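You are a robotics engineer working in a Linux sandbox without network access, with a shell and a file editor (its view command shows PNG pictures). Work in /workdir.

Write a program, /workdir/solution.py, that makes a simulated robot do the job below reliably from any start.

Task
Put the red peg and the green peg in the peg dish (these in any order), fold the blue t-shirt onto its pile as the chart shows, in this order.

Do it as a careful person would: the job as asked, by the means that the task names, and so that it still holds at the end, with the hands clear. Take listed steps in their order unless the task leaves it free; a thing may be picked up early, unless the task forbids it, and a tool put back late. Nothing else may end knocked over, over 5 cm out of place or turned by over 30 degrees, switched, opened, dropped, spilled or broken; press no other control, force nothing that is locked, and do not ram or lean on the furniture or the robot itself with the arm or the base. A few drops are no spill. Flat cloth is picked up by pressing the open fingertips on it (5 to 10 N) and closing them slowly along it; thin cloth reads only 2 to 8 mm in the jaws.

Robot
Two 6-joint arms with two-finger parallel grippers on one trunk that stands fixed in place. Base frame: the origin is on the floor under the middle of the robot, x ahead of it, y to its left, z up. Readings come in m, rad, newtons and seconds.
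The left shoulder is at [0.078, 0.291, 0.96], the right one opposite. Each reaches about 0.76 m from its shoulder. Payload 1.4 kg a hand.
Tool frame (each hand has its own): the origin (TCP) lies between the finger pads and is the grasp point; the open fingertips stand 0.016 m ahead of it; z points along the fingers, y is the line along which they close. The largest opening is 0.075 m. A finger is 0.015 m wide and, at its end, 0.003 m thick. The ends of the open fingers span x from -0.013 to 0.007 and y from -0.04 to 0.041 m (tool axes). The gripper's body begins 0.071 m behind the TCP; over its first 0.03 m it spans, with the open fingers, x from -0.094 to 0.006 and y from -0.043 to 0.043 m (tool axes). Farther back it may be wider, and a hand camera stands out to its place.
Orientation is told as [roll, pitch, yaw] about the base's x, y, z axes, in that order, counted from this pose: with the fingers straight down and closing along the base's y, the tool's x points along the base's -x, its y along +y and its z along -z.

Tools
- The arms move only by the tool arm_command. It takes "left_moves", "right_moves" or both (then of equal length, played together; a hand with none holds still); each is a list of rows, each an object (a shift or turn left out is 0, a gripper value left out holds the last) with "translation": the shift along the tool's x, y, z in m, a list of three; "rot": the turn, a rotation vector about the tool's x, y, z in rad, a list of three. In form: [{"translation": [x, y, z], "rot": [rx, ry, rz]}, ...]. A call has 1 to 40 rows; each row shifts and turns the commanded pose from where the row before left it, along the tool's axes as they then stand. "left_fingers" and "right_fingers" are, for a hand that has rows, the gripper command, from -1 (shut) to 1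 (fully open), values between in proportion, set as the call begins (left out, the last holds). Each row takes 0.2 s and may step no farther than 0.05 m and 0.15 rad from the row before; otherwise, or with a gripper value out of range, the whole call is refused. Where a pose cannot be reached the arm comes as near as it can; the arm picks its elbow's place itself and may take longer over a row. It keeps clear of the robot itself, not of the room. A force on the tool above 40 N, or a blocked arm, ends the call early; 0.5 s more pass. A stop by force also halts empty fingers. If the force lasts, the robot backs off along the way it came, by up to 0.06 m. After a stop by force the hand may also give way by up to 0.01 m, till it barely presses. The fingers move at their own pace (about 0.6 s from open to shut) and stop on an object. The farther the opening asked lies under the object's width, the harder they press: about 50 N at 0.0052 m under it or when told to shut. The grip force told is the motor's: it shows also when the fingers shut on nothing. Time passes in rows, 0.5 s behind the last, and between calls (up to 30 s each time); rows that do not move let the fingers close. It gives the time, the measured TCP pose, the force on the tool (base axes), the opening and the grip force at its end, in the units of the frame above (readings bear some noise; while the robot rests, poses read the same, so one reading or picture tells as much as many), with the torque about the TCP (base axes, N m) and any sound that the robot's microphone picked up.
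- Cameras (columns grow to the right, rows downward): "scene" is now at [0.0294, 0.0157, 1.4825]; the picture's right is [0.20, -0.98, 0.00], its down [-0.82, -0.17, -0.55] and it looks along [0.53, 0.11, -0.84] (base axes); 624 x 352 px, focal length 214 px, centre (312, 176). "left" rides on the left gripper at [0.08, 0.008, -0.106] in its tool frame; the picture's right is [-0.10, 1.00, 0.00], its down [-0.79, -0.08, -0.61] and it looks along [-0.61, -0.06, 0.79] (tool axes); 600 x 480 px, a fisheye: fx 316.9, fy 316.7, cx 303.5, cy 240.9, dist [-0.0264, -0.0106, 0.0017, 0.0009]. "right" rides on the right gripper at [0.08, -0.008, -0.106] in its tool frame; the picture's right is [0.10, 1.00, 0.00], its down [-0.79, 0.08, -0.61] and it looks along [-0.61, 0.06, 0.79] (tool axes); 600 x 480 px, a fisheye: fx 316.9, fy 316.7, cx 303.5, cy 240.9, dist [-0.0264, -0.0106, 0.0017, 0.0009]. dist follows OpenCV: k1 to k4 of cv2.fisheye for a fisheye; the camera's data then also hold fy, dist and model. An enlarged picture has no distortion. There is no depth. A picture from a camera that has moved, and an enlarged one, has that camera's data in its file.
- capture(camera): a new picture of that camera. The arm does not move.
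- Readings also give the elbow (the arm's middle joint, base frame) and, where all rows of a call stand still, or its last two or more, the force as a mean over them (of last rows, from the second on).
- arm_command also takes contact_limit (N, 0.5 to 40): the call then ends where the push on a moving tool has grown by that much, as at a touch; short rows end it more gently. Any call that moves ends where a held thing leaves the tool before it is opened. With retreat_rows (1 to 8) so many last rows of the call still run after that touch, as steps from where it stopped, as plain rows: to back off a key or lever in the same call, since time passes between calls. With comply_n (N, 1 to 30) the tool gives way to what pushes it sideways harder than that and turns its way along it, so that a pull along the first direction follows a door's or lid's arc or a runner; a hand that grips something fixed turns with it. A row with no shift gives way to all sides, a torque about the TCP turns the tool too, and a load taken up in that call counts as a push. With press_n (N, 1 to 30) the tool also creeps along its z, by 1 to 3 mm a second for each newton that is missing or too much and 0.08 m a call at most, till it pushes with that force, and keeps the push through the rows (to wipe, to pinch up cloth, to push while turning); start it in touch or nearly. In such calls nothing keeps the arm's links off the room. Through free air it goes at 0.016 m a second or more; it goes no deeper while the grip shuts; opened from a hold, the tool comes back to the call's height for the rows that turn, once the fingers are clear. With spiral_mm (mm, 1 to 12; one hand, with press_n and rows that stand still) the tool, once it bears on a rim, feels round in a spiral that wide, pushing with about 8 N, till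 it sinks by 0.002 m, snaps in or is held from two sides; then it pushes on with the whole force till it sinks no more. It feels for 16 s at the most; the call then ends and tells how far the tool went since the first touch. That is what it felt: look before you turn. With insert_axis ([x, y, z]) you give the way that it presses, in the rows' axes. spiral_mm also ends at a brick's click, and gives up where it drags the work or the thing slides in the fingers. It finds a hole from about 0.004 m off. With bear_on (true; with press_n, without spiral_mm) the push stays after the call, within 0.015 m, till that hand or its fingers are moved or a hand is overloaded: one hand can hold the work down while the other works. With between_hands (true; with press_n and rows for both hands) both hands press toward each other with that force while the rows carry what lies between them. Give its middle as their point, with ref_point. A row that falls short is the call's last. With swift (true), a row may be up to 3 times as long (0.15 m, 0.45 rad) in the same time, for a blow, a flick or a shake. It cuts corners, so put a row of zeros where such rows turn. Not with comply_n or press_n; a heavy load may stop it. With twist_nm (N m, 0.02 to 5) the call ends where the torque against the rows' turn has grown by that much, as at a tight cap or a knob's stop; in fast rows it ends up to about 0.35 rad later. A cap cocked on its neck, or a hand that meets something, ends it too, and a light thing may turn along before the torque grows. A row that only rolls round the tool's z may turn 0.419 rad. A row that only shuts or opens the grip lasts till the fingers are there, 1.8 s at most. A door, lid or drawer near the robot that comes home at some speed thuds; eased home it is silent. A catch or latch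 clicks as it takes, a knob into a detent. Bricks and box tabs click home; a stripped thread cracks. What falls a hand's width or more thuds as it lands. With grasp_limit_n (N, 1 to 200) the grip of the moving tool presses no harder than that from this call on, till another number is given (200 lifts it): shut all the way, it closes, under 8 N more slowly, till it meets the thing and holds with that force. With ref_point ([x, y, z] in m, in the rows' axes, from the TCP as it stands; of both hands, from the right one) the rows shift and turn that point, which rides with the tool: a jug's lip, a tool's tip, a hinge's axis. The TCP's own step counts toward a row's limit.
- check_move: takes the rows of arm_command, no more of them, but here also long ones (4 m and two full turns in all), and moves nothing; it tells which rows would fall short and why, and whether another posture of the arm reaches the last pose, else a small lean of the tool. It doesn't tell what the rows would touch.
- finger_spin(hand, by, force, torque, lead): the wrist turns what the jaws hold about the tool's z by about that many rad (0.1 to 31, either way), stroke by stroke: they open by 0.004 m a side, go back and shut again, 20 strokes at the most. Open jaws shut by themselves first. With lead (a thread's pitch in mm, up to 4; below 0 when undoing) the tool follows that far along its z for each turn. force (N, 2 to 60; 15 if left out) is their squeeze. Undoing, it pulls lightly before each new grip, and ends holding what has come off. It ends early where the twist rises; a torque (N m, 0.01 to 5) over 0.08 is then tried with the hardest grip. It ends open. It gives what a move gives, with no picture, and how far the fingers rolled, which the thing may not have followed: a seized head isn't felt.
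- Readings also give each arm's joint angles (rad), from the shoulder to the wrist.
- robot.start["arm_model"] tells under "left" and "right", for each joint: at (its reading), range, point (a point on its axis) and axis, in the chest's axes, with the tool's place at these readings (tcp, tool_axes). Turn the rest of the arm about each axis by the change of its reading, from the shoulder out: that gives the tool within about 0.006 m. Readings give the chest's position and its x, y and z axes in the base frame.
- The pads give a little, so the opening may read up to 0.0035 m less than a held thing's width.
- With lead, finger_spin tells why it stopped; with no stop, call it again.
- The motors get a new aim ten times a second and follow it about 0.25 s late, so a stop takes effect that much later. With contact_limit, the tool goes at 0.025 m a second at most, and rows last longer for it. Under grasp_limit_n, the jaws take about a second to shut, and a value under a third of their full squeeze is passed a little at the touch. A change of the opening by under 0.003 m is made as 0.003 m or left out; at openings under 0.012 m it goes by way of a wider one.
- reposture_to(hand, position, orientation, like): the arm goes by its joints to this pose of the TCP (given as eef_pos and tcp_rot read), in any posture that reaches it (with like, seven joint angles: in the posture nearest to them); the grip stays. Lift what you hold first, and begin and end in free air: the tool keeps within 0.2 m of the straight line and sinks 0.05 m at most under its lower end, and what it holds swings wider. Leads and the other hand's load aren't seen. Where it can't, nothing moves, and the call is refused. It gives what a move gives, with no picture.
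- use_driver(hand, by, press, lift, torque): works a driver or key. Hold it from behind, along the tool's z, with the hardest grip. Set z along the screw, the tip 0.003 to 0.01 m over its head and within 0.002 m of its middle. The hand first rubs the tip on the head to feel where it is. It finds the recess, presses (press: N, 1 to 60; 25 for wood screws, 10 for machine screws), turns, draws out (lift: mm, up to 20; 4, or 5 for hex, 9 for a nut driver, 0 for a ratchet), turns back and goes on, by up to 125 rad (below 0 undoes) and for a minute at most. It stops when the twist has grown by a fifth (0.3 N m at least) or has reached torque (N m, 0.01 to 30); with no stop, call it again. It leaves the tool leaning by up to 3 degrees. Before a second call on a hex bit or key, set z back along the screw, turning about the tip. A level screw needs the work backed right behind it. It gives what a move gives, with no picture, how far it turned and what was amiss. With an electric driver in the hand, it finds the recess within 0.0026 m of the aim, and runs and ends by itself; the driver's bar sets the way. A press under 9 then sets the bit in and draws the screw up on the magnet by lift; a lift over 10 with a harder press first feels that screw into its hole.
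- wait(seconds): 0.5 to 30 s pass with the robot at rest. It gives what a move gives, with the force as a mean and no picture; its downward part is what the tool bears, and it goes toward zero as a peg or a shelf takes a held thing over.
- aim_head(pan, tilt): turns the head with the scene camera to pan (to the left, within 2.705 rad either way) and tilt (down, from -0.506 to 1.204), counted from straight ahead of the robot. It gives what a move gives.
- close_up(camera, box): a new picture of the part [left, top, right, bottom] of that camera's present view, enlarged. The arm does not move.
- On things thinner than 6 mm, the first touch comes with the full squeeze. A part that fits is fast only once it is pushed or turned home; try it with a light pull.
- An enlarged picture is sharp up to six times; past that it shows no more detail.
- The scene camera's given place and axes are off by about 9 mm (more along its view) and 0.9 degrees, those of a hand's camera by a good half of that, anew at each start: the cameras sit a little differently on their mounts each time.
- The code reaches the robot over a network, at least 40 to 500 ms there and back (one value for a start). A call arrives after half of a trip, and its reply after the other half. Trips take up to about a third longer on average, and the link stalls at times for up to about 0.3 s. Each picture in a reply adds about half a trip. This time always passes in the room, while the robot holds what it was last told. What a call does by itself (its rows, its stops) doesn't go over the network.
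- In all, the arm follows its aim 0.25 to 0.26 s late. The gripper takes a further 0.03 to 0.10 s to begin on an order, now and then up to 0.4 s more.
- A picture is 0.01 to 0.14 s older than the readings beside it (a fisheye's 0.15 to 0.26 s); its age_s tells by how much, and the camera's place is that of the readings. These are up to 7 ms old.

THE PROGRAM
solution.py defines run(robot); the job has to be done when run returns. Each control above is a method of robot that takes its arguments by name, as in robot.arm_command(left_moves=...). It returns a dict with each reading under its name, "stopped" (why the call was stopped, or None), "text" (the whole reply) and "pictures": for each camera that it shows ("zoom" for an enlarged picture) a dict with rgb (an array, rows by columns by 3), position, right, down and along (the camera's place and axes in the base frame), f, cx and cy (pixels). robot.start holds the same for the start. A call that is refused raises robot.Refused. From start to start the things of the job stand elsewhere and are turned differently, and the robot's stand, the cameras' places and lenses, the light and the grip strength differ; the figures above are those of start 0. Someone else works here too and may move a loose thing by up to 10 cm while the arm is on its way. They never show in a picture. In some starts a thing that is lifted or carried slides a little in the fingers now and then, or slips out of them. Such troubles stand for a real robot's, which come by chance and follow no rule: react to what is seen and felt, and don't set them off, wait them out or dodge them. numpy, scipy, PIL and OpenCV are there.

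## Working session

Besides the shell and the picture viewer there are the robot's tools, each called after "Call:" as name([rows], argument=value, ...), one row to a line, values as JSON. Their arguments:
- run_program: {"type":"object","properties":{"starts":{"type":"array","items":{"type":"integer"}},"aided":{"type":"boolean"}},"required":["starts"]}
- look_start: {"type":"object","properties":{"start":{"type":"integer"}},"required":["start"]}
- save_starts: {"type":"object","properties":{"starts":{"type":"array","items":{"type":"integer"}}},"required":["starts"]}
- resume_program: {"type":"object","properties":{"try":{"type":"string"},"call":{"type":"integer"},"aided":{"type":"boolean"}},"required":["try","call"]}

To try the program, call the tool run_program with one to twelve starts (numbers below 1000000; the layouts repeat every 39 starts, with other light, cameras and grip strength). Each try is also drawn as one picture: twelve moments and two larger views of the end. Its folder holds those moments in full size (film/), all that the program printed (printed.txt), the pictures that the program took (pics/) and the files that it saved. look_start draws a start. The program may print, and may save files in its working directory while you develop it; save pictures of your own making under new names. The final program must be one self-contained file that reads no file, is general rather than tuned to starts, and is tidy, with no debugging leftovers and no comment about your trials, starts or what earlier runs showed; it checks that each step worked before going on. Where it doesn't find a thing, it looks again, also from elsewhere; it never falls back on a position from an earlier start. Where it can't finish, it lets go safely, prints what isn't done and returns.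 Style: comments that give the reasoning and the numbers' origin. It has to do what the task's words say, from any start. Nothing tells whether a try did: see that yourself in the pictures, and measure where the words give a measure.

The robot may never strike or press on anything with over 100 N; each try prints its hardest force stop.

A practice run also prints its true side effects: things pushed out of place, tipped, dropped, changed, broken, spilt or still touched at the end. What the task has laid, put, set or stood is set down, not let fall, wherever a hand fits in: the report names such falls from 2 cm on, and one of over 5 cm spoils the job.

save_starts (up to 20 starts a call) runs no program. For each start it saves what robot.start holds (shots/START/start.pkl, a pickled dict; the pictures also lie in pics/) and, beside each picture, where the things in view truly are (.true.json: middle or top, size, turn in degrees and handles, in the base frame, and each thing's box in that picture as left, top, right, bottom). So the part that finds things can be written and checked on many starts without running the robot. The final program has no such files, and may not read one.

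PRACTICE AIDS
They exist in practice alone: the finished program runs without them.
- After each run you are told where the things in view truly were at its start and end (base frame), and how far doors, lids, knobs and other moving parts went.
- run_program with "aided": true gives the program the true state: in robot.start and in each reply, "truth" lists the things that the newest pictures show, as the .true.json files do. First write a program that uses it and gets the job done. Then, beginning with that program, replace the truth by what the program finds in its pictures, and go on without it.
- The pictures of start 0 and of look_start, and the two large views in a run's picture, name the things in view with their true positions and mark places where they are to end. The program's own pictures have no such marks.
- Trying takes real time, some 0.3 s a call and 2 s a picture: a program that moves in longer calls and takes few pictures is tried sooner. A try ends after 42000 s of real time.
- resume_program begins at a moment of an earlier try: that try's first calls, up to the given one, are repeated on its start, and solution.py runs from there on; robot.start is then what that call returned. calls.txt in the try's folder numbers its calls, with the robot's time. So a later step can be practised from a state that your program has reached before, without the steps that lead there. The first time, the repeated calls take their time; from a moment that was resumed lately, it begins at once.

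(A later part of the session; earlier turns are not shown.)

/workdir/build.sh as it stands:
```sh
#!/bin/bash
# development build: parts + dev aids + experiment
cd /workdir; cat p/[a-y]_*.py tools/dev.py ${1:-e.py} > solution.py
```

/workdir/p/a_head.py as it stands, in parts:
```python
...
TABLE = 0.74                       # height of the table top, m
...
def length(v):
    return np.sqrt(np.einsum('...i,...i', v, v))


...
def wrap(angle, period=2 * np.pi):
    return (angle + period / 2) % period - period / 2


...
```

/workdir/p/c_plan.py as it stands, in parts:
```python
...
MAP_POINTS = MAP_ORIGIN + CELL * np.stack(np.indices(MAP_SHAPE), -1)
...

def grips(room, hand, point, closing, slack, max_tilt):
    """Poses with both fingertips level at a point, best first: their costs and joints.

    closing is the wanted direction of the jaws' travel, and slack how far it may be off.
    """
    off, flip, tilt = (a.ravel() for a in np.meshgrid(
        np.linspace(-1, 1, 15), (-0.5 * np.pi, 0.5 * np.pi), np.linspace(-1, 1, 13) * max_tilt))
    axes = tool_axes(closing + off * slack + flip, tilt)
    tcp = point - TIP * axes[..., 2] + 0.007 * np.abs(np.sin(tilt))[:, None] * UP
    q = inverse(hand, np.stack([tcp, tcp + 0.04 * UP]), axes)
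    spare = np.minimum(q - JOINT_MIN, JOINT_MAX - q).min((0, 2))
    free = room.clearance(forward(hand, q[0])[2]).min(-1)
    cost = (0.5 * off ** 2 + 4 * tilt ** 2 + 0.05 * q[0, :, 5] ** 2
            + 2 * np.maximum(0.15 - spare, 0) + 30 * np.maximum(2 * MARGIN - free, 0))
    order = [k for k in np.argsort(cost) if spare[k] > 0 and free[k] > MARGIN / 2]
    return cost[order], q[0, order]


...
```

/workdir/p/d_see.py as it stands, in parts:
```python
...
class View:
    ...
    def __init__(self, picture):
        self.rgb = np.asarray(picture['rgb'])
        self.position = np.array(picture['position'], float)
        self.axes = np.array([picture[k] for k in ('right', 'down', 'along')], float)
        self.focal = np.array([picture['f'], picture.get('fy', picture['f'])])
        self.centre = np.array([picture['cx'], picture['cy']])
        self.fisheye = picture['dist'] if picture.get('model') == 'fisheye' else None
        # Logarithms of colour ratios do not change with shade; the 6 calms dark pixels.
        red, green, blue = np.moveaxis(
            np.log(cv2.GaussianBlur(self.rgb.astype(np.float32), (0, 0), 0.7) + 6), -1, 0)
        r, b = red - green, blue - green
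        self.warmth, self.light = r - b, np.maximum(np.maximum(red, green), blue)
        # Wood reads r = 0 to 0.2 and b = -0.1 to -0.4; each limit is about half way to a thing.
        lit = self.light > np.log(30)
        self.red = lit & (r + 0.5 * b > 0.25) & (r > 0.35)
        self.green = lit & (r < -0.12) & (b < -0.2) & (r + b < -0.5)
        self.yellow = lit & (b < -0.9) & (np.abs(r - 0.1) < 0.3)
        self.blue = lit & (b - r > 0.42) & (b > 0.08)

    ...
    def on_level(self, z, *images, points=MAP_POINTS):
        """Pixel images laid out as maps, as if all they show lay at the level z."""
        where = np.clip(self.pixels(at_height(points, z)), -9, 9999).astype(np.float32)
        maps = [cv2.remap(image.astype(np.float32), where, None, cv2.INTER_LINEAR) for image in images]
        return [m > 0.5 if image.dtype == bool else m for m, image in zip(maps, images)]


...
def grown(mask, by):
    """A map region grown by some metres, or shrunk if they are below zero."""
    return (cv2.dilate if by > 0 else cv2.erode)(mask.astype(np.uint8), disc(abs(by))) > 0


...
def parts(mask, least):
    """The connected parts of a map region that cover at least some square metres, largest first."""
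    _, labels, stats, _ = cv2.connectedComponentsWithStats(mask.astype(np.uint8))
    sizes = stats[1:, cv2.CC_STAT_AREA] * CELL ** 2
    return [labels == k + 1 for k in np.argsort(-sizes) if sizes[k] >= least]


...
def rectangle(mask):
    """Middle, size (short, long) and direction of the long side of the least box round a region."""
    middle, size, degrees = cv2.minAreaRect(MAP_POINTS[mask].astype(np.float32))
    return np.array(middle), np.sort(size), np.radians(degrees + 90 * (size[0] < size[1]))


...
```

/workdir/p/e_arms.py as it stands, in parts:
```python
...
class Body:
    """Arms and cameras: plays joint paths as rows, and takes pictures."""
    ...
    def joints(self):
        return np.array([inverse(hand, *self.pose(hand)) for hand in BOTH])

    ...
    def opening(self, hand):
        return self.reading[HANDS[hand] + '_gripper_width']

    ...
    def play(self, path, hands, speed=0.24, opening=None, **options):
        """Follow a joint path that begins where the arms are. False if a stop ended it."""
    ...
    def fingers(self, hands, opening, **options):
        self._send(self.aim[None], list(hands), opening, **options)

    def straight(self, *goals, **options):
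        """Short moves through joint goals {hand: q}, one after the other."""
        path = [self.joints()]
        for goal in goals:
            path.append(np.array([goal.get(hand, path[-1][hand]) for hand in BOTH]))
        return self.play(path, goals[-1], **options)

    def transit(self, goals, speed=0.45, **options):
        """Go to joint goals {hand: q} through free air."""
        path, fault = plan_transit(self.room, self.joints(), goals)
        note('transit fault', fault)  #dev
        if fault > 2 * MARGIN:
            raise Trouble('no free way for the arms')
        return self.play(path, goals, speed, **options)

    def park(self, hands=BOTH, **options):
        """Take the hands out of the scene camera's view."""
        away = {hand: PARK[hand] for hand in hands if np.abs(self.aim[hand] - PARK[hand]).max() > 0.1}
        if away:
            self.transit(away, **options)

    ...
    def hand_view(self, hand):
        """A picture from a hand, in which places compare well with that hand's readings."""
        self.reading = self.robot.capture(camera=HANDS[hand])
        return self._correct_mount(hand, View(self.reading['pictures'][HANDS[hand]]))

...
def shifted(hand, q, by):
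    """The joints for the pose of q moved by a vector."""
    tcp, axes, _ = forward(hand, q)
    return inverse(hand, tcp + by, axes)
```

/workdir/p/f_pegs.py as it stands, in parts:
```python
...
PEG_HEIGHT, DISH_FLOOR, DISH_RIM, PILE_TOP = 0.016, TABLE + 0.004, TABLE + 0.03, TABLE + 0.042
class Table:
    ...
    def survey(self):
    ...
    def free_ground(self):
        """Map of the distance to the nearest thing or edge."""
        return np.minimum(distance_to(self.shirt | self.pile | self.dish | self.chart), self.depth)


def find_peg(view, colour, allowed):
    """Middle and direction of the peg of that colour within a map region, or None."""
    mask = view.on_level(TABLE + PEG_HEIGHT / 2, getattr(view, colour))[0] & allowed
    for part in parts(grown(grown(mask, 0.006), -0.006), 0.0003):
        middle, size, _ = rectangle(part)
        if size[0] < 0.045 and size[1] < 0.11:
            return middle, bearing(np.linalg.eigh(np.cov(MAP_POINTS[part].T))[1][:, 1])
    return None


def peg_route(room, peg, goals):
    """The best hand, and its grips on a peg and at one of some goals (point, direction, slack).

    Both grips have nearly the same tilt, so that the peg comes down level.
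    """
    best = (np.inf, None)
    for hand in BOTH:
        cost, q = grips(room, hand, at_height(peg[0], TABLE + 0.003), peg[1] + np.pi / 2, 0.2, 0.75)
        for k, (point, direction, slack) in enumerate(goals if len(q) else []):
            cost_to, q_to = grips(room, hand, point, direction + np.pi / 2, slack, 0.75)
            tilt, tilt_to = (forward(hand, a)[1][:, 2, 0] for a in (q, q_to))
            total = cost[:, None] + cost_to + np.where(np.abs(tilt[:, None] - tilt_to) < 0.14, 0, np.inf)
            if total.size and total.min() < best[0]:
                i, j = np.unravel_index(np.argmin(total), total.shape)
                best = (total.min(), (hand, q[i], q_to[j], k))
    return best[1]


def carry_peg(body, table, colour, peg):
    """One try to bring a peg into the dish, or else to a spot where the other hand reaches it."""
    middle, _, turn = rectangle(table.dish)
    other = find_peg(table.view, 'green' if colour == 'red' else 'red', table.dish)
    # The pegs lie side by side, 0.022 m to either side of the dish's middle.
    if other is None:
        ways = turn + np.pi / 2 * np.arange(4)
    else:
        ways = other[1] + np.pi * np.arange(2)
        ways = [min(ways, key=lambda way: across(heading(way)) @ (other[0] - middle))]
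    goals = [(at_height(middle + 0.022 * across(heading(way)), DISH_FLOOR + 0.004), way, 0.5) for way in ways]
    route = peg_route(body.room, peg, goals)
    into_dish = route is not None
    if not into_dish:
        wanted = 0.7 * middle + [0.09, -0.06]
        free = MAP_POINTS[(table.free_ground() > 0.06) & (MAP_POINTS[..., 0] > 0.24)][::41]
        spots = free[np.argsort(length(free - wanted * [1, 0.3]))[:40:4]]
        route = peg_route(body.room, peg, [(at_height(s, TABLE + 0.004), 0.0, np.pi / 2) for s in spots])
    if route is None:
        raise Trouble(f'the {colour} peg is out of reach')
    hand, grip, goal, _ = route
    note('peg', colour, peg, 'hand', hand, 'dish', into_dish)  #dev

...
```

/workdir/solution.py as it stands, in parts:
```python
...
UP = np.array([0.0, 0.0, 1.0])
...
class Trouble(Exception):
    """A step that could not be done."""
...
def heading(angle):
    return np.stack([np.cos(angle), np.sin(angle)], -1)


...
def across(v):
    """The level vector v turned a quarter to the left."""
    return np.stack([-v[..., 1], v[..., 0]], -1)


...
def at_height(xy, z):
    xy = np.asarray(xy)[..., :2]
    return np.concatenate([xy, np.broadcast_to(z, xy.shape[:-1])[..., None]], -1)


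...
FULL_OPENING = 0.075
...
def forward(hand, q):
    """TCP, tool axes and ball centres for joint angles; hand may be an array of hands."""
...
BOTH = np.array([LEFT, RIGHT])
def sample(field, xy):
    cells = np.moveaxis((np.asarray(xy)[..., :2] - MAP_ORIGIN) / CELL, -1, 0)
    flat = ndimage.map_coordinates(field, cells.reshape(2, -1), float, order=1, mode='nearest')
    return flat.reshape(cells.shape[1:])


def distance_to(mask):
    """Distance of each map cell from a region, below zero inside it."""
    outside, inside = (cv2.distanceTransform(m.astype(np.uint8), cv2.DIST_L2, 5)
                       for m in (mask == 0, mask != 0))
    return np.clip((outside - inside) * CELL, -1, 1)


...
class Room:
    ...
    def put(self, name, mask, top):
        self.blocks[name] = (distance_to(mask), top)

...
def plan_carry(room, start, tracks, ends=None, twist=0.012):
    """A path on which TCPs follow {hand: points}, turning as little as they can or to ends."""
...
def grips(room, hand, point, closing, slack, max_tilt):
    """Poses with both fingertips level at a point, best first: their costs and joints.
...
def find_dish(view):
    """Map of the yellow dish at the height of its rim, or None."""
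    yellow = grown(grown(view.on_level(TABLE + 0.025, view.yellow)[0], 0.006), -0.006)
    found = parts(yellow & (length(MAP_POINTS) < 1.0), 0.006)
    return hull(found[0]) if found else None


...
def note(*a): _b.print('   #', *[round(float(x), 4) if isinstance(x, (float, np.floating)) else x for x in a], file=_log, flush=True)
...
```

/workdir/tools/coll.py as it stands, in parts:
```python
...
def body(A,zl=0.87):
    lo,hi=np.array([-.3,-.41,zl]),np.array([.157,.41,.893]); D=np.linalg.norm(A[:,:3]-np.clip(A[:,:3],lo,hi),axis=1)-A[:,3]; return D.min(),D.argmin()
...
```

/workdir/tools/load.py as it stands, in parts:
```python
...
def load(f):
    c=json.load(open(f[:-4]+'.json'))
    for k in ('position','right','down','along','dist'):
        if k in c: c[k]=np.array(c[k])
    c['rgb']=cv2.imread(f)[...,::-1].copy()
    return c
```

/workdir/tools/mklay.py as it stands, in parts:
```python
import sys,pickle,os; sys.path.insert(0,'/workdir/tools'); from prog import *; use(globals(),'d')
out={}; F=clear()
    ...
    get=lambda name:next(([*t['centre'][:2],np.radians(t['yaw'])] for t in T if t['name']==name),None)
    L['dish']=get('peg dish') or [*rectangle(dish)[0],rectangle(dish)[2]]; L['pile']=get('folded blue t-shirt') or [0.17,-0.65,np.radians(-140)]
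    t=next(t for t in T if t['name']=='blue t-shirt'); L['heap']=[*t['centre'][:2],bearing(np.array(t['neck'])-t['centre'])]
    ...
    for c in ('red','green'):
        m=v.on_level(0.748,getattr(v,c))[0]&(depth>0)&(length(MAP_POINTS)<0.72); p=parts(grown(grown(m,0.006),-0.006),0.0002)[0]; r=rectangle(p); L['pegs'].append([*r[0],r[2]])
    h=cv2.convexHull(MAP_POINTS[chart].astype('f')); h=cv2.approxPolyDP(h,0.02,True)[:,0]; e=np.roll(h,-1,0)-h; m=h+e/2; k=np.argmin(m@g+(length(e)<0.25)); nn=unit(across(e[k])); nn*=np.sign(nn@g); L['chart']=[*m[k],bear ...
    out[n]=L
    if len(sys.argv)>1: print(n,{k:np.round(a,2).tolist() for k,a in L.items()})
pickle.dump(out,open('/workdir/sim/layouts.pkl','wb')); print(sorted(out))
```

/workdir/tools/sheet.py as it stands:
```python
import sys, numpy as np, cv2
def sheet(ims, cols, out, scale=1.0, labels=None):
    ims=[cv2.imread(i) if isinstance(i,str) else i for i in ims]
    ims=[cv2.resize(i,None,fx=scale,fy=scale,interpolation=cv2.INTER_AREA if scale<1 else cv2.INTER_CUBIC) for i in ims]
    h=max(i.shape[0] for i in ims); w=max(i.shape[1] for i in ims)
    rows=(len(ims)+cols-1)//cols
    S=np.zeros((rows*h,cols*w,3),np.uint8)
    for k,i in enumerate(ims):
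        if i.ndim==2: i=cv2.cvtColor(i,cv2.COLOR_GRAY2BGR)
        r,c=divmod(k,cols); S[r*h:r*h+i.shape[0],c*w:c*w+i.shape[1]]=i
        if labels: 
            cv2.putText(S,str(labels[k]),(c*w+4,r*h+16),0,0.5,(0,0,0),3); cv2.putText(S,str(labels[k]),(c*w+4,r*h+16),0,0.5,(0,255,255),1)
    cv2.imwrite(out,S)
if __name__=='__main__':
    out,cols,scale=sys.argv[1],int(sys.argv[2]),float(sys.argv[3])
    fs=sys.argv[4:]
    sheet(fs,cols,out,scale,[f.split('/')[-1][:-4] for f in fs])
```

View /workdir/view/a.png

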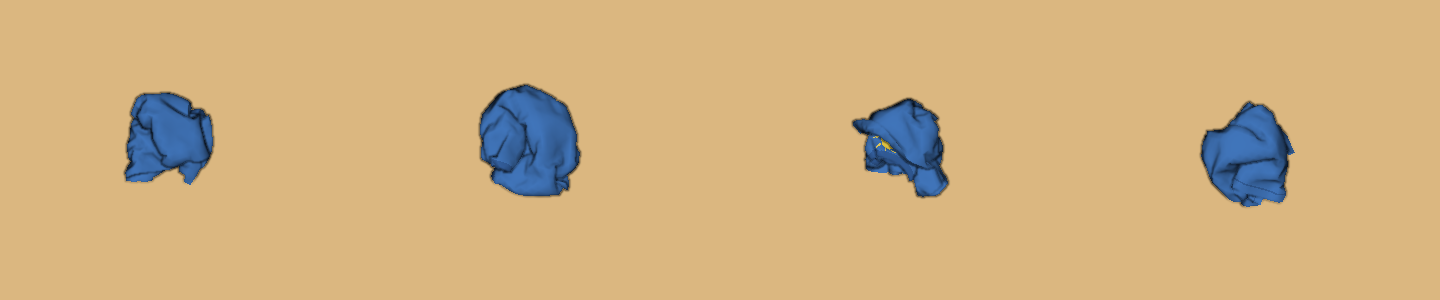

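```bash
cd /workdir && cp sim/heap1.npy sim/heap.npy && python - <<'E'
s=open('p/d_see.py').read()
s=s.replace("self.warmth, self.light = r - b, np.maximum(np.maximum(red, green), blue)","self.warmth, self.light = r - b, np.maximum(np.maximum(red, green), blue)\n        self.vivid = np.abs(r)")
open('p/d_see.py','w').write(s)
s=open('p/f_pegs.py').read()
s=s.replace('''    mask = view.on_level(TABLE + PEG_HEIGHT / 2, getattr(view, colour))[0] & allowed
    for part in parts(grown(grown(mask, 0.006), -0.006), 0.0003):
        middle, size, _ = rectangle(part)
        if size[0] < 0.045 and size[1] < 0.11:
''','''    mask, vivid, light = view.on_level(TABLE + PEG_HEIGHT / 2, getattr(view, colour), view.vivid, view.light)
    found = parts(grown(grown(mask & allowed, 0.006), -0.006), 0.0003)
    for part in sorted(found, key=lambda part: -np.percentile(vivid[part], 90)):
        middle, size, _ = rectangle(part)
        on_table = np.percentile(light[grown(part, 0.03) & ~part], 75) > np.log(120)
        if size[0] < 0.045 and size[1] < 0.11 and on_table:
''')
open('p/f_pegs.py','w').write(s)
s=open('tools/mklay.py').read()
s=s.replace("use(globals(),'d')","use(globals(),'f')").replace("m=v.on_level(0.748,getattr(v,c))[0]&(depth>0)&(length(MAP_POINTS)<0.72); p=parts(grown(grown(m,0.006),-0.006),0.0002)[0]; r=rectangle(p); L['pegs'].append([*r[0],r[2]])","r=find_peg(v,c,(depth>0)&(length(MAP_POINTS)<0.85)); L['pegs'].append([*r[0],r[1]])")
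open('tools/mklay.py','w').write(s)
E
python tools/mklay.py 1 | cut -c1-220; ./build.sh; export OMP_NUM_THREADS=1; (python sim/emu.py 0 1 3 7 8 9 10 12 14 > /tmp/o1 2>&1 & python sim/emu.py 15 16 17 21 22 23 29 33 36 >/tmp/o2 2>&1; wait); cat /tmp/o1 /tmp/o2
```

```text
0 {'front': [0.01, 0.38], 'dish': [0.53, 0.28, -1.08], 'pile': [0.6, -0.37, -1.54], 'heap': [0.59, -0.12, 1.39], 'pegs': [[0.53, 0.14, -3.07], [0.42, -0.25, 1.8]], 'chart': [0.8500000238418579, -0.1599999964237213, 0.360
12 {'front': [0.0, 0.1], 'dish': [0.3, 0.39, 2.41], 'pile': [0.41, -0.12, -1.45], 'heap': [0.4, 0.12, 1.26], 'pegs': [[0.22, 0.18, 3.04], [0.24, -0.19, 1.92]], 'chart': [0.6399999856948853, 0.20000000298023224, 0.0399999
16 {'front': [0.01, 0.22], 'dish': [0.4, 0.11, -0.49], 'pile': [0.45, -0.55, -1.57], 'heap': [0.43, -0.19, 1.46], 'pegs': [[0.33, 0.29, 2.33], [0.38, -0.3, -2.7]], 'chart': [0.699999988079071, -0.30000001192092896, 0.349
17 {'front': [-0.01, 0.23], 'dish': [0.48, 0.23, -1.57], 'pile': [0.17, -0.65, -2.44], 'heap': [0.44, -0.1, 1.64], 'pegs': [[0.33, 0.05, 0.96], [0.45, -0.28, -2.79]], 'chart': [0.7699999809265137, -0.03999999910593033, -
21 {'front': [0.0, 0.1], 'dish': [0.34, 0.39, -2.95], 'pile': [0.46, -0.1, -1.61], 'heap': [0.36, 0.13, 1.62], 'pegs': [[0.44, 0.58, 1.27], [0.26, -0.07, 3.11]], 'chart': [0.75, 0.10999999940395355, 0.1599999964237213]}
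22 {'front': [-0.78, 0.15], 'dish': [0.61, 0.2, 0.17], 'pile': [0.11, -0.41, -2.46], 'heap': [0.42, -0.19, 0.7], 'pegs': [[0.39, 0.1, 3.07], [0.25, -0.19, 0.85]], 'chart': [0.550000011920929, -0.41999998688697815, -0.460
23 {'front': [-0.78, 0.24], 'dish': [0.68, 0.11, 2.9], 'pile': [0.24, -0.45, -2.08], 'heap': [0.46, -0.23, 0.78], 'pegs': [[0.62, 0.01, 2.5], [0.24, -0.21, -2.79]], 'chart': [0.6200000047683716, -0.4099999964237213, -0.5
29 {'front': [-0.78, 0.34], 'dish': [0.64, 0.02, 1.11], 'pile': [0.17, -0.65, -2.44], 'heap': [0.51, -0.35, 0.66], 'pegs': [[0.5, -0.11, 2.43], [0.23, -0.39, 2.82]], 'chart': [0.6200000047683716, -0.6399999856948853, -0.
3 {'front': [0.0, 0.19], 'dish': [0.28, 0.13, 1.69], 'pile': [0.37, -0.47, -1.62], 'heap': [0.42, -0.11, 1.63], 'pegs': [[0.39, 0.23, 2.74], [0.33, -0.28, 0.91]], 'chart': [0.6200000047683716, -0.15000000596046448, -0.25
33 {'front': [-0.79, 0.22], 'dish': [0.49, -0.06, 2.72], 'pile': [0.16, -0.51, -2.5], 'heap': [0.36, -0.34, 0.85], 'pegs': [[0.38, 0.03, -3.06], [0.22, -0.23, 0.8]], 'chart': [0.49000000953674316, -0.46000000834465027, -
36 {'front': [-0.01, 0.22], 'dish': [0.48, 0.23, -1.57], 'pile': [0.17, -0.65, -2.44], 'heap': [0.41, -0.16, 1.6], 'pegs': [[0.43, 0.12, 2.93], [0.32, -0.31, 1.82]], 'chart': [0.75, -0.28999999165534973, 0.15999999642372
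8 {'front': [-0.01, 0.18], 'dish': [0.25, 0.53, -1.69], 'pile': [0.42, -0.22, -1.34], 'heap': [0.45, 0.16, 1.58], 'pegs': [[0.35, 0.37, 1.1], [0.22, -0.26, 1.15]], 'chart': [0.6800000071525574, 0.11999999731779099, -0.31
1 {'front': [0.01, 0.34], 'dish': [0.45, 0.46, -3.09], 'pile': [0.52, -0.21, -1.64], 'heap': [0.6, 0.18, 1.84], 'pegs': [[0.43, 0.05, 1.64], [0.48, -0.06, 0.98]], 'chart': [0.8500000238418579, 0.12999999523162842, 0.1299
10 {'front': [-0.01, 0.26], 'dish': [0.34, 0.44, 1.24], 'pile': [0.56, -0.24, -1.15], 'heap': [0.49, 0.16, 1.88], 'pegs': [[0.51, 0.58, -2.77], [0.41, -0.0, 1.24]], 'chart': [0.7599999904632568, 0.18000000715255737, -0.0
14 {'front': [0.02, 0.2], 'dish': [0.36, 0.56, 1.62], 'pile': [0.36, -0.25, -1.78], 'heap': [0.44, 0.17, 1.52], 'pegs': [[0.27, 0.34, -2.83], [0.42, 0.03, 1.3]], 'chart': [0.699999988079071, 0.15000000596046448, 0.090000
15 {'front': [-0.02, 0.25], 'dish': [0.48, 0.33, -1.57], 'pile': [0.46, -0.39, -1.54], 'heap': [0.39, -0.05, 1.75], 'pegs': [[0.4, 0.25, 1.34], [0.39, -0.21, 1.98]], 'chart': [0.7400000095367432, -0.07999999821186066, -0
7 {'front': [-0.01, 0.33], 'dish': [0.46, 0.35, 1.31], 'pile': [0.56, -0.38, -1.68], 'heap': [0.57, -0.11, 1.55], 'pegs': [[0.39, 0.12, 2.11], [0.39, -0.27, 1.14]], 'chart': [0.8700000047683716, -0.07999999821186066, 0.0
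9 {'front': [0.0, 0.21], 'dish': [0.38, 0.35, 1.5], 'pile': [0.46, -0.29, -2.04], 'heap': [0.49, 0.11, 1.62], 'pegs': [[0.29, 0.55, 0.92], [0.32, -0.02, -2.77]], 'chart': [0.6700000166893005, 0.23999999463558197, -0.1099
[0, 1, 3, 7, 8, 9, 10, 12, 14, 15, 16, 17, 21, 22, 23, 29, 33, 36]
Traceback (most recent call last):
  File "/workdir/sim/emu.py", line 7, in <module>
    G = {}; prog.use(G, 'b'); forward, inverse, HANDS, DOWN, BOTH, STIFF = (G[k] for k in ('forward', 'inverse', 'HANDS', 'DOWN', 'BOTH', 'STIFFNESS'))
                              ^^^^^^^^^^^^^^^^^^^^^^^^^^^^^^^^^^^^^^^^^^
  File "/workdir/sim/emu.py", line 7, in <genexpr>
    G = {}; prog.use(G, 'b'); forward, inverse, HANDS, DOWN, BOTH, STIFF = (G[k] for k in ('forward', 'inverse', 'HANDS', 'DOWN', 'BOTH', 'STIFFNESS'))
                                                                            ~^^^
KeyError: 'BOTH'
Traceback (most recent call last):
  File "/workdir/sim/emu.py", line 7, in <module>
    G = {}; prog.use(G, 'b'); forward, inverse, HANDS, DOWN, BOTH, STIFF = (G[k] for k in ('forward', 'inverse', 'HANDS', 'DOWN', 'BOTH', 'STIFFNESS'))
                              ^^^^^^^^^^^^^^^^^^^^^^^^^^^^^^^^^^^^^^^^^^
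  File "/workdir/sim/emu.py", line 7, in <genexpr>
    G = {}; prog.use(G, 'b'); forward, inverse, HANDS, DOWN, BOTH, STIFF = (G[k] for k in ('forward', 'inverse', 'HANDS', 'DOWN', 'BOTH', 'STIFFNESS'))
                                                                            ~^^^
KeyError: 'BOTH'
```

```bash
cd /workdir && sed -i "s/prog.use(G, 'b')/prog.use(G, 'c')/" sim/emu.py && python - <<'E'
s=open('tools/mklay.py').read()
s=s.replace("or [0.17,-0.65,np.radians(-140)]","or ([0.17,-0.65,np.radians(-140)] if n==29 else [*(rectangle(cl[-1])[0]*0.95),wrap(rectangle(cl[-1])[2],np.pi)-np.pi/2])").replace("np.round(a,2)","np.round(np.array(a,float),2)")
open('tools/mklay.py','w').write(s)
E
python tools/mklay.py; export OMP_NUM_THREADS=1; (python sim/emu.py 0 1 3 7 8 9 10 12 14 > /tmp/o1 2>&1 & python sim/emu.py 15 16 17 21 22 23 29 33 36 >/tmp/o2 2>&1; wait); cat /tmp/o1 /tmp/o2
```

```text
[0, 1, 3, 7, 8, 9, 10, 12, 14, 15, 16, 17, 21, 22, 23, 29, 33, 36]
0 t=53 awake 0 calls 42 real 3 [(13.7, 'peg let go 8 mm up'), (28.6, 'peg let go 4 mm up'), (43.9, 'peg let go 10 mm up')] pegs [21, 20] 
1 t=40 awake 0 calls 31 real 3 [(16.3, 'peg let go -2 mm up'), (31.7, 'peg let go 1 mm up')] pegs [20, 21] 
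3 t=62 awake 0 calls 53 real 7 [(13.5, 'peg let go 4 mm up')] pegs [20, 410] Traceback (most recent call last):
  File "solution.py", line 754, in run
    try: main(Spy(robot))
         ~~~~^^^^^^^^^^^^
  File "solution.py", line 759, in main
    put_pegs(body, table); note('PEGS DONE')
    ~~~~~~~~^^^^^^^^^^^^^
  File "solution.py", line 725, in put_pegs
    raise Trouble('the pegs are not in the dish')
Trouble: the pegs are not in the dish


7 t=50 awake 0 calls 42 real 4 [(13.1, 'peg let go 4 mm up'), (26.8, 'peg let go 2 mm up'), (42.1, 'peg let go 6 mm up')] pegs [23, 20] 
8 t=114 awake 0 calls 80 real 7 [(12.5, 'peg let go 4 mm up')] pegs [21, 794] Traceback (most recent call last):
  File "solution.py", line 754, in run
    try: main(Spy(robot))
         ~~~~^^^^^^^^^^^^
  File "solution.py", line 759, in main
    put_pegs(body, table); note('PEGS DONE')
    ~~~~~~~~^^^^^^^^^^^^^
  File "solution.py", line 725, in put_pegs
    raise Trouble('the pegs are not in the dish')
Trouble: the pegs are not in the dish


9 t=35 awake 0 calls 31 real 3 [(12.1, 'peg let go 8 mm up'), (26.7, 'peg let go 11 mm up')] pegs [27, 17] 
10 t=37 awake 0 calls 31 real 3 [(12.7, 'peg let go 3 mm up')] pegs [22, 21] 
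12 t=37 awake 0 calls 31 real 3 [(13.1, 'peg let go 5 mm up'), (29.3, 'peg let go 7 mm up')] pegs [35, 25] 
14 t=36 awake 0 calls 31 real 3 [(12.5, 'peg let go 9 mm up'), (28.3, 'peg let go 1 mm up')] pegs [24, 22] 
15 t=24 awake 0 calls 19 real 2 [(15.5, 'peg let go 9 mm up')] pegs [113, 22] 
16 t=38 awake 0 calls 31 real 2 [(13.9, 'peg let go 4 mm up'), (29.1, 'peg let go 9 mm up')] pegs [15, 24] 
17 t=52 awake 0 calls 42 real 3 [(15.9, 'peg let go 8 mm up'), (29.8, 'peg let go 6 mm up'), (43.9, 'peg let go 4 mm up')] pegs [21, 19] 
21 t=36 awake 0 calls 31 real 2 [(13.1, 'peg let go 5 mm up'), (28.3, 'peg let go 0 mm up')] pegs [18, 23] 
22 t=109 awake 0 calls 80 real 7 [(14.1, 'peg let go 13 mm up')] pegs [25, 529] Traceback (most recent call last):
  File "solution.py", line 754, in run
    try: main(Spy(robot))
         ~~~~^^^^^^^^^^^^
  File "solution.py", line 759, in main
    put_pegs(body, table); note('PEGS DONE')
    ~~~~~~~~^^^^^^^^^^^^^
  File "solution.py", line 725, in put_pegs
    raise Trouble('the pegs are not in the dish')
Trouble: the pegs are not in the dish


23 t=99 awake 0 calls 75 real 8 [] pegs [114, 539] Traceback (most recent call last):
  File "solution.py", line 754, in run
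    try: main(Spy(robot))
         ~~~~^^^^^^^^^^^^
  File "solution.py", line 759, in main
    put_pegs(body, table); note('PEGS DONE')
    ~~~~~~~~^^^^^^^^^^^^^
  File "solution.py", line 725, in put_pegs
    raise Trouble('the pegs are not in the dish')
Trouble: the pegs are not in the dish


29 t=52 awake 0 calls 42 real 3 [(13.3, 'peg let go 4 mm up'), (27.6, 'peg let go 1 mm up'), (42.5, 'peg let go 9 mm up')] pegs [24, 26] 
33 t=39 awake 0 calls 31 real 3 [(13.3, 'peg let go 8 mm up'), (30.1, 'peg let go -1 mm up')] pegs [19, 24] 
36 t=38 awake 0 calls 31 real 2 [(12.5, 'peg let go 5 mm up')] pegs [20, 26] 
```

```bash
cd /workdir; for n in 3 8 22 23 15; do echo == $n; grep -E "# (peg|seen|dish)" /tmp/emu/$n/log.txt | head -9 | cut -c1-170; done; python tools/sheet.py view/a.png 3 0.8 /tmp/emu/3/00[3-9]*.png /tmp/emu/3/01[5-9]*.png /tmp/emu/15/00[34]*.png
```

```text
== 3
   # peg red (array([0.367, 0.204]), np.float64(2.7531939747187604)) hand 0 dish True
   # seen (array([0.387, 0.239]), np.float64(2.756157277679441))
   # dish [0.259 0.104] (array([0.282, 0.138]), array([0.126, 0.133]), np.float64(1.6951515436645754))
   # peg green (array([ 0.317, -0.296]), np.float64(0.9353839824133033)) hand 1 dish True
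   # seen (array([ 0.355, -0.267]), np.float64(0.9145261383658319))
   # peg green (array([ 0.317, -0.296]), np.float64(0.9346764865010437)) hand 1 dish True
   # seen (array([ 0.355, -0.266]), np.float64(0.9136525502572073))
   # peg green (array([ 0.317, -0.296]), np.float64(0.9358083645677928)) hand 1 dish True
   # seen (array([ 0.355, -0.267]), np.float64(0.9148005831310893))
== 8
   # peg red (array([0.348, 0.39 ]), np.float64(1.1045313297712551)) hand 0 dish True
   # seen (array([0.336, 0.386]), np.float64(1.0905620605567652))
   # dish [0.248 0.541] (array([0.235, 0.531]), array([0.124, 0.134]), np.float64(1.4289000412802213))
   # peg green (array([ 0.228, -0.257]), np.float64(1.1647959761205966)) hand 0 dish True
   # seen (array([ 0.227, -0.241]), np.float64(1.1794632359253))
   # peg green (array([ 0.228, -0.257]), np.float64(1.1647959761205966)) hand 0 dish True
   # seen (array([ 0.227, -0.241]), np.float64(1.1771392372002119))
   # peg green (array([ 0.228, -0.257]), np.float64(1.1647959761205966)) hand 0 dish True
   # seen (array([ 0.227, -0.241]), np.float64(1.1791482455984303))
== 22
   # peg red (array([0.377, 0.085]), np.float64(3.080869376714785)) hand 0 dish True
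   # seen (array([0.369, 0.093]), np.float64(3.0994068426110504))
   # dish [0.591 0.182] (array([0.595, 0.178]), array([0.118, 0.124]), np.float64(0.17467344023644826))
   # peg green (array([ 0.242, -0.204]), np.float64(0.8341515655730611)) hand 0 dish True
   # seen (array([ 0.228, -0.188]), np.float64(0.8656343243173995))
   # peg green (array([ 0.242, -0.204]), np.float64(0.8384868081497361)) hand 0 dish True
   # seen (array([ 0.229, -0.188]), np.float64(0.8655757746071515))
   # peg green (array([ 0.242, -0.205]), np.float64(0.8436810111360585)) hand 0 dish True
   # seen (array([ 0.229, -0.188]), np.float64(0.871501364038042))
== 23
   # peg red (array([0.616, 0.008]), np.float64(2.5480883745996263)) hand 0 dish True
   # seen (array([0.593, 0.017]), np.float64(2.5617395730887287))
   # peg red (array([0.616, 0.008]), np.float64(2.5573770060525507)) hand 0 dish True
   # seen (array([0.594, 0.018]), np.float64(2.559918406392661))
   # peg red (array([0.616, 0.008]), np.float64(2.5573770060525507)) hand 0 dish True
   # seen (array([0.594, 0.018]), np.float64(2.556697047294862))
   # peg red (array([0.616, 0.007]), np.float64(2.541854645229958)) hand 0 dish True
   # seen (array([0.594, 0.018]), np.float64(2.5612914656898065))
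   # peg red (array([0.616, 0.008]), np.float64(2.5573770060525507)) hand 0 dish True
== 15
   # peg green (array([ 0.392, -0.208]), np.float64(1.9858832447857744)) hand 0 dish True
   # seen (array([ 0.383, -0.216]), np.float64(1.9440253789215818))
   # dish [0.487 0.325] (array([0.481, 0.321]), array([0.126, 0.15 ]), np.float64(1.5707963267948966))
```

View /workdir/view/a.png

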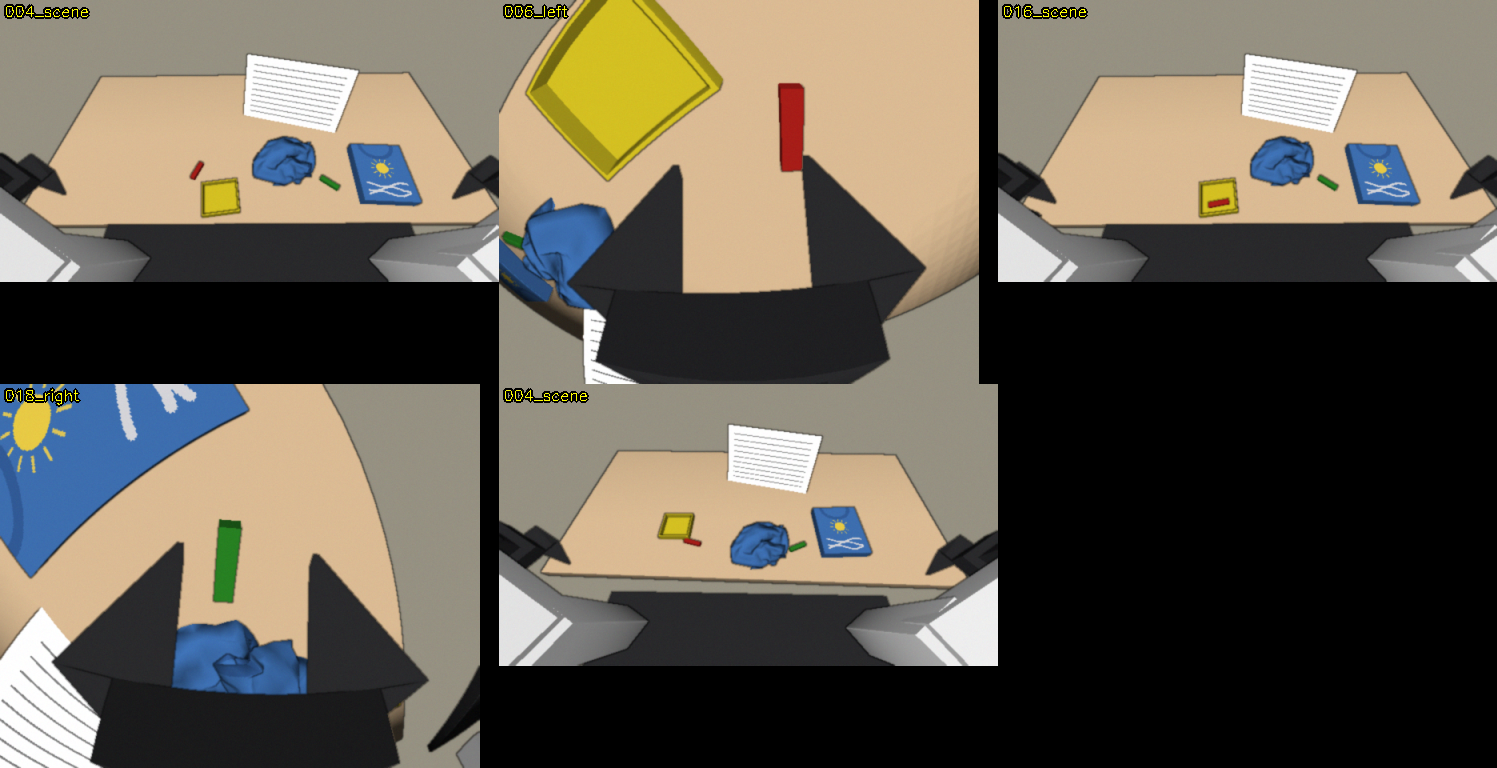

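```bash
cd /workdir && python - <<'E'
s=open('p/f_pegs.py').read()
a,b=s.index('def peg_route'),len(s)
s=s[:a]+'''def peg_route(room, peg, goals):
    """The best hand, and its grips on a peg and at one of some goals (point, direction, slack).

    Both grips have nearly the same tilt, so that the peg comes down level.
    """
    best = (np.inf, None)
    for hand in BOTH:
        cost, q = grips(room, hand, at_height(peg[0], TABLE), peg[1] + np.pi / 2, 0.25, 0.7)
        for point, direction, slack in goals if len(q) else []:
            cost_to, q_to = grips(room, hand, point, direction + np.pi / 2, slack, 0.7)
            tilt, tilt_to = (forward(hand, a)[1][:, 2, 0] for a in (q, q_to))
            total = cost[:, None] + cost_to + np.where(np.abs(tilt[:, None] - tilt_to) < 0.14, 0, np.inf)
            if total.size and total.min() < best[0]:
                i, j = np.unravel_index(np.argmin(total), total.shape)
                best = (total.min(), (hand, q[i], q_to[j]))
    return best[1]


def peg_goals(table, colour):
    """Places for a peg in the dish, and free spots on the way there for a change of hands."""
    middle, _, turn = rectangle(table.dish)
    other = find_peg(table.view, 'green' if colour == 'red' else 'red', grown(table.dish, -0.01))
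    # The pegs lie side by side, 0.022 m to either side of the dish's middle.
    ways = turn + np.pi / 2 * np.arange(4)
    if other is not None:
        ways = [min(other[1] + np.pi * np.arange(2),
                    key=lambda way: across(heading(way)) @ (other[0] - middle))]
    free = MAP_POINTS[(table.free_ground() > 0.06) & (MAP_POINTS[..., 0] > 0.24)][::41]
    spots = free[np.argsort(length(free - [0.3, 0.05]))[:40:4]]
    return ([(at_height(middle + 0.022 * across(heading(way)), DISH_FLOOR), way, 0.5) for way in ways],
            [(at_height(spot, TABLE), 0.0, np.pi / 2) for spot in spots])


def carry_peg(body, table, colour, peg):
    """One try to bring a peg into the dish, or else to where the other hand reaches it."""
    in_dish, on_the_way = peg_goals(table, colour)
    # Look from close by, since the peg may have been moved and the head camera is 0.02 m off.
    for _ in range(3):
        direct = peg_route(body.room, peg, in_dish)
        route = direct or peg_route(body.room, peg, on_the_way)
        if route is None:
            raise Trouble(f'the {colour} peg is out of reach')
        hand, grip, goal = route
        body.park([1 - hand])
        body.transit({hand: shifted(hand, grip, 0.06 * UP)}, opening=FULL_OPENING)
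        planned, peg = peg, find_peg(body.hand_view(hand), colour, length(MAP_POINTS - peg[0]) < 0.15)
        note('peg', colour, planned, 'hand', hand, 'dish', bool(direct), 'seen', peg)  #dev
        if peg is None:
            return
        if length(peg[0] - planned[0]) < 0.025 and abs(wrap(peg[1] - planned[1], np.pi)) < 0.2:
            break
    # Aiming 0.006 m low makes the soft arm touch with about 3 N, wherever the table truly is.
    low = forward(hand, grip)[0] + at_height(peg[0] - planned[0], -0.006)
    body.lead({hand: [low + 0.04 * UP, low + 0.02 * UP, low]}, speed=0.12, opening=0.042)
    body.fingers([hand], 0.0, grasp_limit_n=25)
    held = 0.008 < body.opening(hand) < 0.024
    if not (body.lead({hand: [low + 0.06 * UP]}, opening=None if held else 0.042) and held
            and body.transit({hand: shifted(hand, goal, 0.06 * UP)}, speed=0.24)):
        return
    low = forward(hand, goal)[0] - 0.004 * UP
    if direct:
        dish = find_dish(body.hand_view(hand))
        note('dish', rectangle(table.dish)[0], dish is not None and rectangle(dish))  #dev
        if dish is not None and rectangle(dish)[1][0] > 0.1:
            low[:2] += rectangle(dish)[0] - rectangle(table.dish)[0]
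            body.room.put('dish', dish & ~grown(dish, -0.006), DISH_RIM)
    body.lead({hand: [low + 0.05 * UP, low + 0.025 * UP, low]}, speed=0.1)
    body.fingers([hand], 0.032, grasp_limit_n=200)
    body.lead({hand: [low + 0.06 * UP]})


def put_pegs(body, table):
    for _ in range(10):
        reach = (table.depth > 0) & (length(MAP_POINTS) < 0.9) & ~table.chart & ~table.pile
        pegs = {colour: find_peg(table.view, colour, reach) for colour in ('red', 'green')}
        loose = [colour for colour, peg in pegs.items()
                 if peg is None or sample(distance_to(table.dish), peg[0]) > -0.008]
        if not loose:
            return
        found = [colour for colour in loose if pegs[colour]]
        if not found:
            raise Trouble(f'the {loose[0]} peg is not in sight')
        carry_peg(body, table, found[0], pegs[found[0]])
        table.survey()
    raise Trouble('the pegs are not in the dish')


'''
open('p/f_pegs.py','w').write(s)
s=open('p/e_arms.py').read()
a,b=s.index('    def straight'),s.index('    def transit')
s=s[:a]+'''    def lead(self, tracks, twist=0.1, ends=None, **options):
        """Lead the TCPs through {hand: points}; twist tells how firmly they keep their axes."""
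        path, fault = plan_carry(self.room, self.joints(), tracks, ends, twist)
        note('lead fault', fault)  #dev
        return self.play(path, tracks, **options)

'''+s[b:]
open('p/e_arms.py','w').write(s)
E
cat > emu.sh <<'E'
#!/bin/bash
# two at a time
cd /workdir; export OMP_NUM_THREADS=1 OPENBLAS_NUM_THREADS=1; cp solution.py /tmp/sol_$$.py; export SOL=/tmp/sol_$$.py
printf '%s\n' "$@" | xargs -P2 -n1 python sim/emu.py 2>&1
E
chmod +x emu.sh; ./build.sh; TB=100 ./emu.sh 0 1 3 7 8 9 10 12 14 15 16 17 21 22 23 29 33 36 | sed 's/peg let go//g'; grep -h fault /tmp/emu/*/log.txt | sort -k4 -g -r | head -5
```

```text
1 t=40 awake 0 calls 31 real 3 [(16.5, ' 0 mm up'), (32.1, ' 1 mm up')] pegs [14, 22] 
0 t=52 awake 0 calls 42 real 3 [(13.9, ' 0 mm up'), (43.7, ' 3 mm up')] pegs [21, 22] 
3 t=41 awake 0 calls 35 real 3 [(14.7, ' 3 mm up'), (31.3, ' 7 mm up')] pegs [15, 44] 
7 t=50 awake 0 calls 42 real 3 [(13.1, ' 1 mm up'), (26.8, ' 0 mm up'), (41.9, ' 3 mm up')] pegs [20, 23] 
9 t=35 awake 0 calls 31 real 2 [(12.5, ' 3 mm up'), (27.3, ' 4 mm up')] pegs [27, 17] 
10 t=37 awake 0 calls 31 real 2 [(12.9, ' 1 mm up'), (28.7, ' 2 mm up')] pegs [23, 21] 
8 t=114 awake 0 calls 80 real 7 [(12.5, ' 3 mm up'), (21.4, 'pinch missed')] pegs [22, 794] n put_pegs
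    raise Trouble('the pegs are not in the dish')
Trouble: the pegs are not in the dish


12 t=38 awake 0 calls 31 real 2 [(13.1, ' 12 mm up'), (29.7, ' 1 mm up')] pegs [18, 28] 
14 t=40 awake 0 calls 33 real 3 [(14.3, ' 2 mm up')] pegs [27, 17] 
15 t=40 awake 0 calls 31 real 2 [(15.1, ' 7 mm up'), (31.7, ' 4 mm up')] pegs [23, 30] 
16 t=40 awake 0 calls 33 real 2 [(15.1, ' 0 mm up'), (30.5, ' 5 mm up')] pegs [15, 22] 
21 t=36 awake 0 calls 31 real 2 [(13.3, ' -0 mm up'), (28.5, ' 1 mm up')] pegs [27, 18] 
17 t=53 awake 0 calls 42 real 3 [(15.9, ' -0 mm up'), (29.8, ' 1 mm up'), (44.3, ' 5 mm up')] pegs [21, 18] 
22 t=41 awake 0 calls 33 real 2 [(13.7, ' 11 mm up'), (32.1, ' 7 mm up')] pegs [29, 15] 
23 t=42 awake 0 calls 33 real 2 [(13.3, ' 5 mm up')] pegs [19, 33] 
33 t=38 awake 0 calls 31 real 2 [(13.7, ' 0 mm up'), (29.1, ' 2 mm up')] pegs [19, 26] 
29 t=52 awake 0 calls 42 real 3 [(13.7, ' -1 mm up'), (27.8, ' 0 mm up')] pegs [23, 30] 
36 t=37 awake 0 calls 31 real 2 [(12.5, ' -0 mm up')] pegs [20, 25] 
   # lead fault 0.0117
   # lead fault 0.0079
   # lead fault 0.0066
   # lead fault 0.006
   # lead fault 0.0052
```

```bash
cd /workdir && python - <<'E'
s=open('p/f_pegs.py').read()
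s=s.replace("def peg_route(room, peg, goals):","def peg_route(room, peg, goals, max_tilt):").replace("0.25, 0.7)","0.25, max_tilt)").replace("slack, 0.7)","slack, max_tilt)")
s=s.replace('''        direct = peg_route(body.room, peg, in_dish)
        route = direct or peg_route(body.room, peg, on_the_way)
        if route is None:
            raise Trouble(f'the {colour} peg is out of reach')
''','''        for max_tilt, direct in itertools.product((0.5, 0.75), (True, False)):
            goals = in_dish if direct else [g for g in on_the_way if length(g[0][:2] - peg[0]) > 0.15]
            if route := peg_route(body.room, peg, goals, max_tilt):
                break
        else:
            raise Trouble(f'the {colour} peg is out of reach')
''')
open('p/f_pegs.py','w').write(s)
E
./build.sh; TB=100 ./emu.sh 0 3 8 10 14 22 23 29 33 47 | sed 's/peg let go//g'; grep -h mount /tmp/emu/0/log.txt | head -5; cat > /tmp/t.py <<'E'
import sys,time,pickle; sys.path.insert(0,'/workdir/tools'); from prog import *; use(globals(),'f'); note=lambda *a:None
class R: pass
M=[]
for n in range(39):
    r=R(); r.start=pickle.load(open(f'/workdir/shots/{n}/start.pkl','rb')); b=Body(r); M+=[m[0] if m else [np.nan]*3 for m in b.mounts]
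M=np.array(M)*1000; print(np.isnan(M[:,0]).sum(),np.nanmean(M,0),np.nanstd(M,0),np.nanmax(abs(M),0))
E
python /tmp/t.py
```

```text
3 t=41 awake 0 calls 35 real 3 [(14.7, ' 3 mm up'), (31.3, ' 7 mm up')] pegs [15, 44] 
0 t=53 awake 0 calls 42 real 3 [(13.9, ' 0 mm up'), (43.9, ' 3 mm up')] pegs [21, 22] 
10 t=37 awake 0 calls 31 real 2 [(12.9, ' 1 mm up'), (28.7, ' 2 mm up')] pegs [23, 20] 
14 t=40 awake 0 calls 33 real 3 [(14.3, ' 3 mm up'), (32.5, ' 2 mm up')] pegs [27, 17] 
8 t=114 awake 0 calls 80 real 7 [(12.5, ' 2 mm up')] pegs [21, 794] n put_pegs
    raise Trouble('the pegs are not in the dish')
Trouble: the pegs are not in the dish


22 t=41 awake 0 calls 33 real 3 [(14.3, ' 13 mm up'), (32.5, ' 7 mm up')] pegs [25, 15] 
23 t=52 awake 0 calls 42 real 3 [(13.5, ' 3 mm up'), (27.6, ' -1 mm up'), (43.1, ' 5 mm up')] pegs [18, 32] 
33 t=38 awake 0 calls 31 real 2 [(13.7, ' 0 mm up'), (29.1, ' 2 mm up')] pegs [19, 25] 
29 t=52 awake 0 calls 42 real 3 [(13.5, ' -1 mm up'), (27.6, ' 0 mm up')] pegs [26, 34] 
47 t=51 awake 0 calls 44 real 3 [(12.5, ' 3 mm up'), (26.2, ' 0 mm up'), (42.9, ' 5 mm up')] pegs [24, 21] 
   # mount 0 [ 2.288 -3.392  5.748]
   # mount 1 [1.688 3.983 1.566]
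   # mount 0 [ 2.454 -3.495  5.588]
   # mount 1 [1.66  3.971 1.536]
   # mount 0 [ 2.409 -3.452  5.569]
10 [-0.714  0.565  0.266] [4.38  3.077 4.119] [13.845  7.699  9.103]
```

```bash
cd /workdir; sed -n '/^ 16 /,/^ 24 /p' /tmp/emu/8/log.txt | cut -c1-200; python tools/sheet.py view/a.png 3 0.8 /tmp/emu/8/01[6-9]*.png
```

```text
 16 t=19.3 cpu 0.3 real 0 arm_command left_moves=13 left_fingers=1.0 swift=True
      l p=[ 0.231 -0.251  0.821] F=[-0.1, 1.5, 1.4] w=0.075
   # lag mm [2. 1. 7.] mrad [  6.  20. -16.   5.   8.  -7.]
 17 t=19.6 cpu 0.0 real 0 capture camera=left
   # mount 0 [ 2.205 -4.832 -0.071]
   # peg green (array([ 0.228, -0.257]), np.float64(1.1647959761205966)) hand 0 dish True seen (array([ 0.227, -0.24 ]), np.float64(1.1823530804355706))
   # lead fault 0.0015
 18 t=21.1 cpu 0.1 real 0 arm_command left_moves=4 left_fingers=0.12
      l p=[ 0.227 -0.235  0.753] F=[-0.9, 0.9, -2.9] w=0.042
   # lag mm [-1. -5. 11.] mrad [-6. 19.  6. -5. -2. -3.]
 19 t=22.0 cpu 0.0 real 0 arm_command left_moves=1 left_fingers=-1.0 grasp_limit_n=25
      l p=[ 0.227 -0.235  0.753] F=[-0.6, 2.3, 2.3] w=0.0
   # lag mm [-2. -5. 11.] mrad [-6. 18.  5. -4. -2. -3.]
   # lead fault 0.0004
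 20 t=23.1 cpu 0.0 real 0 arm_command left_moves=2 left_fingers=0.12
      l p=[ 0.228 -0.233  0.81 ] F=[-2.0, -1.5, 0.5] w=0.042
   # lag mm [ -4.   2. -11.] mrad [ -7. -12. -14.  11.  -7.  -7.]
   # transit fault -0.0
 21 t=26.4 cpu 0.0 real 0 arm_command left_moves=13 swift=True
      l p=[0.162 0.471 1.04 ] F=[-0.2, 1.8, 0.7] w=0.042
   # lag mm [ 2.  2. -1.] mrad [ -9. -14.   8.  -0.  -7.   8.]
 22 t=26.7 cpu 0.0 real 0 capture camera=scene
   # transit fault -0.0
 23 t=30.0 cpu 0.3 real 0 arm_command left_moves=13 left_fingers=1.0 swift=True
      l p=[ 0.231 -0.251  0.821] F=[-0.2, 0.8, -1.7] w=0.075
   # lag mm [2. 0. 7.] mrad [  5.  20. -16.   6.   7.  -8.]
 24 t=30.3 cpu 0.0 real 0 capture camera=left
```

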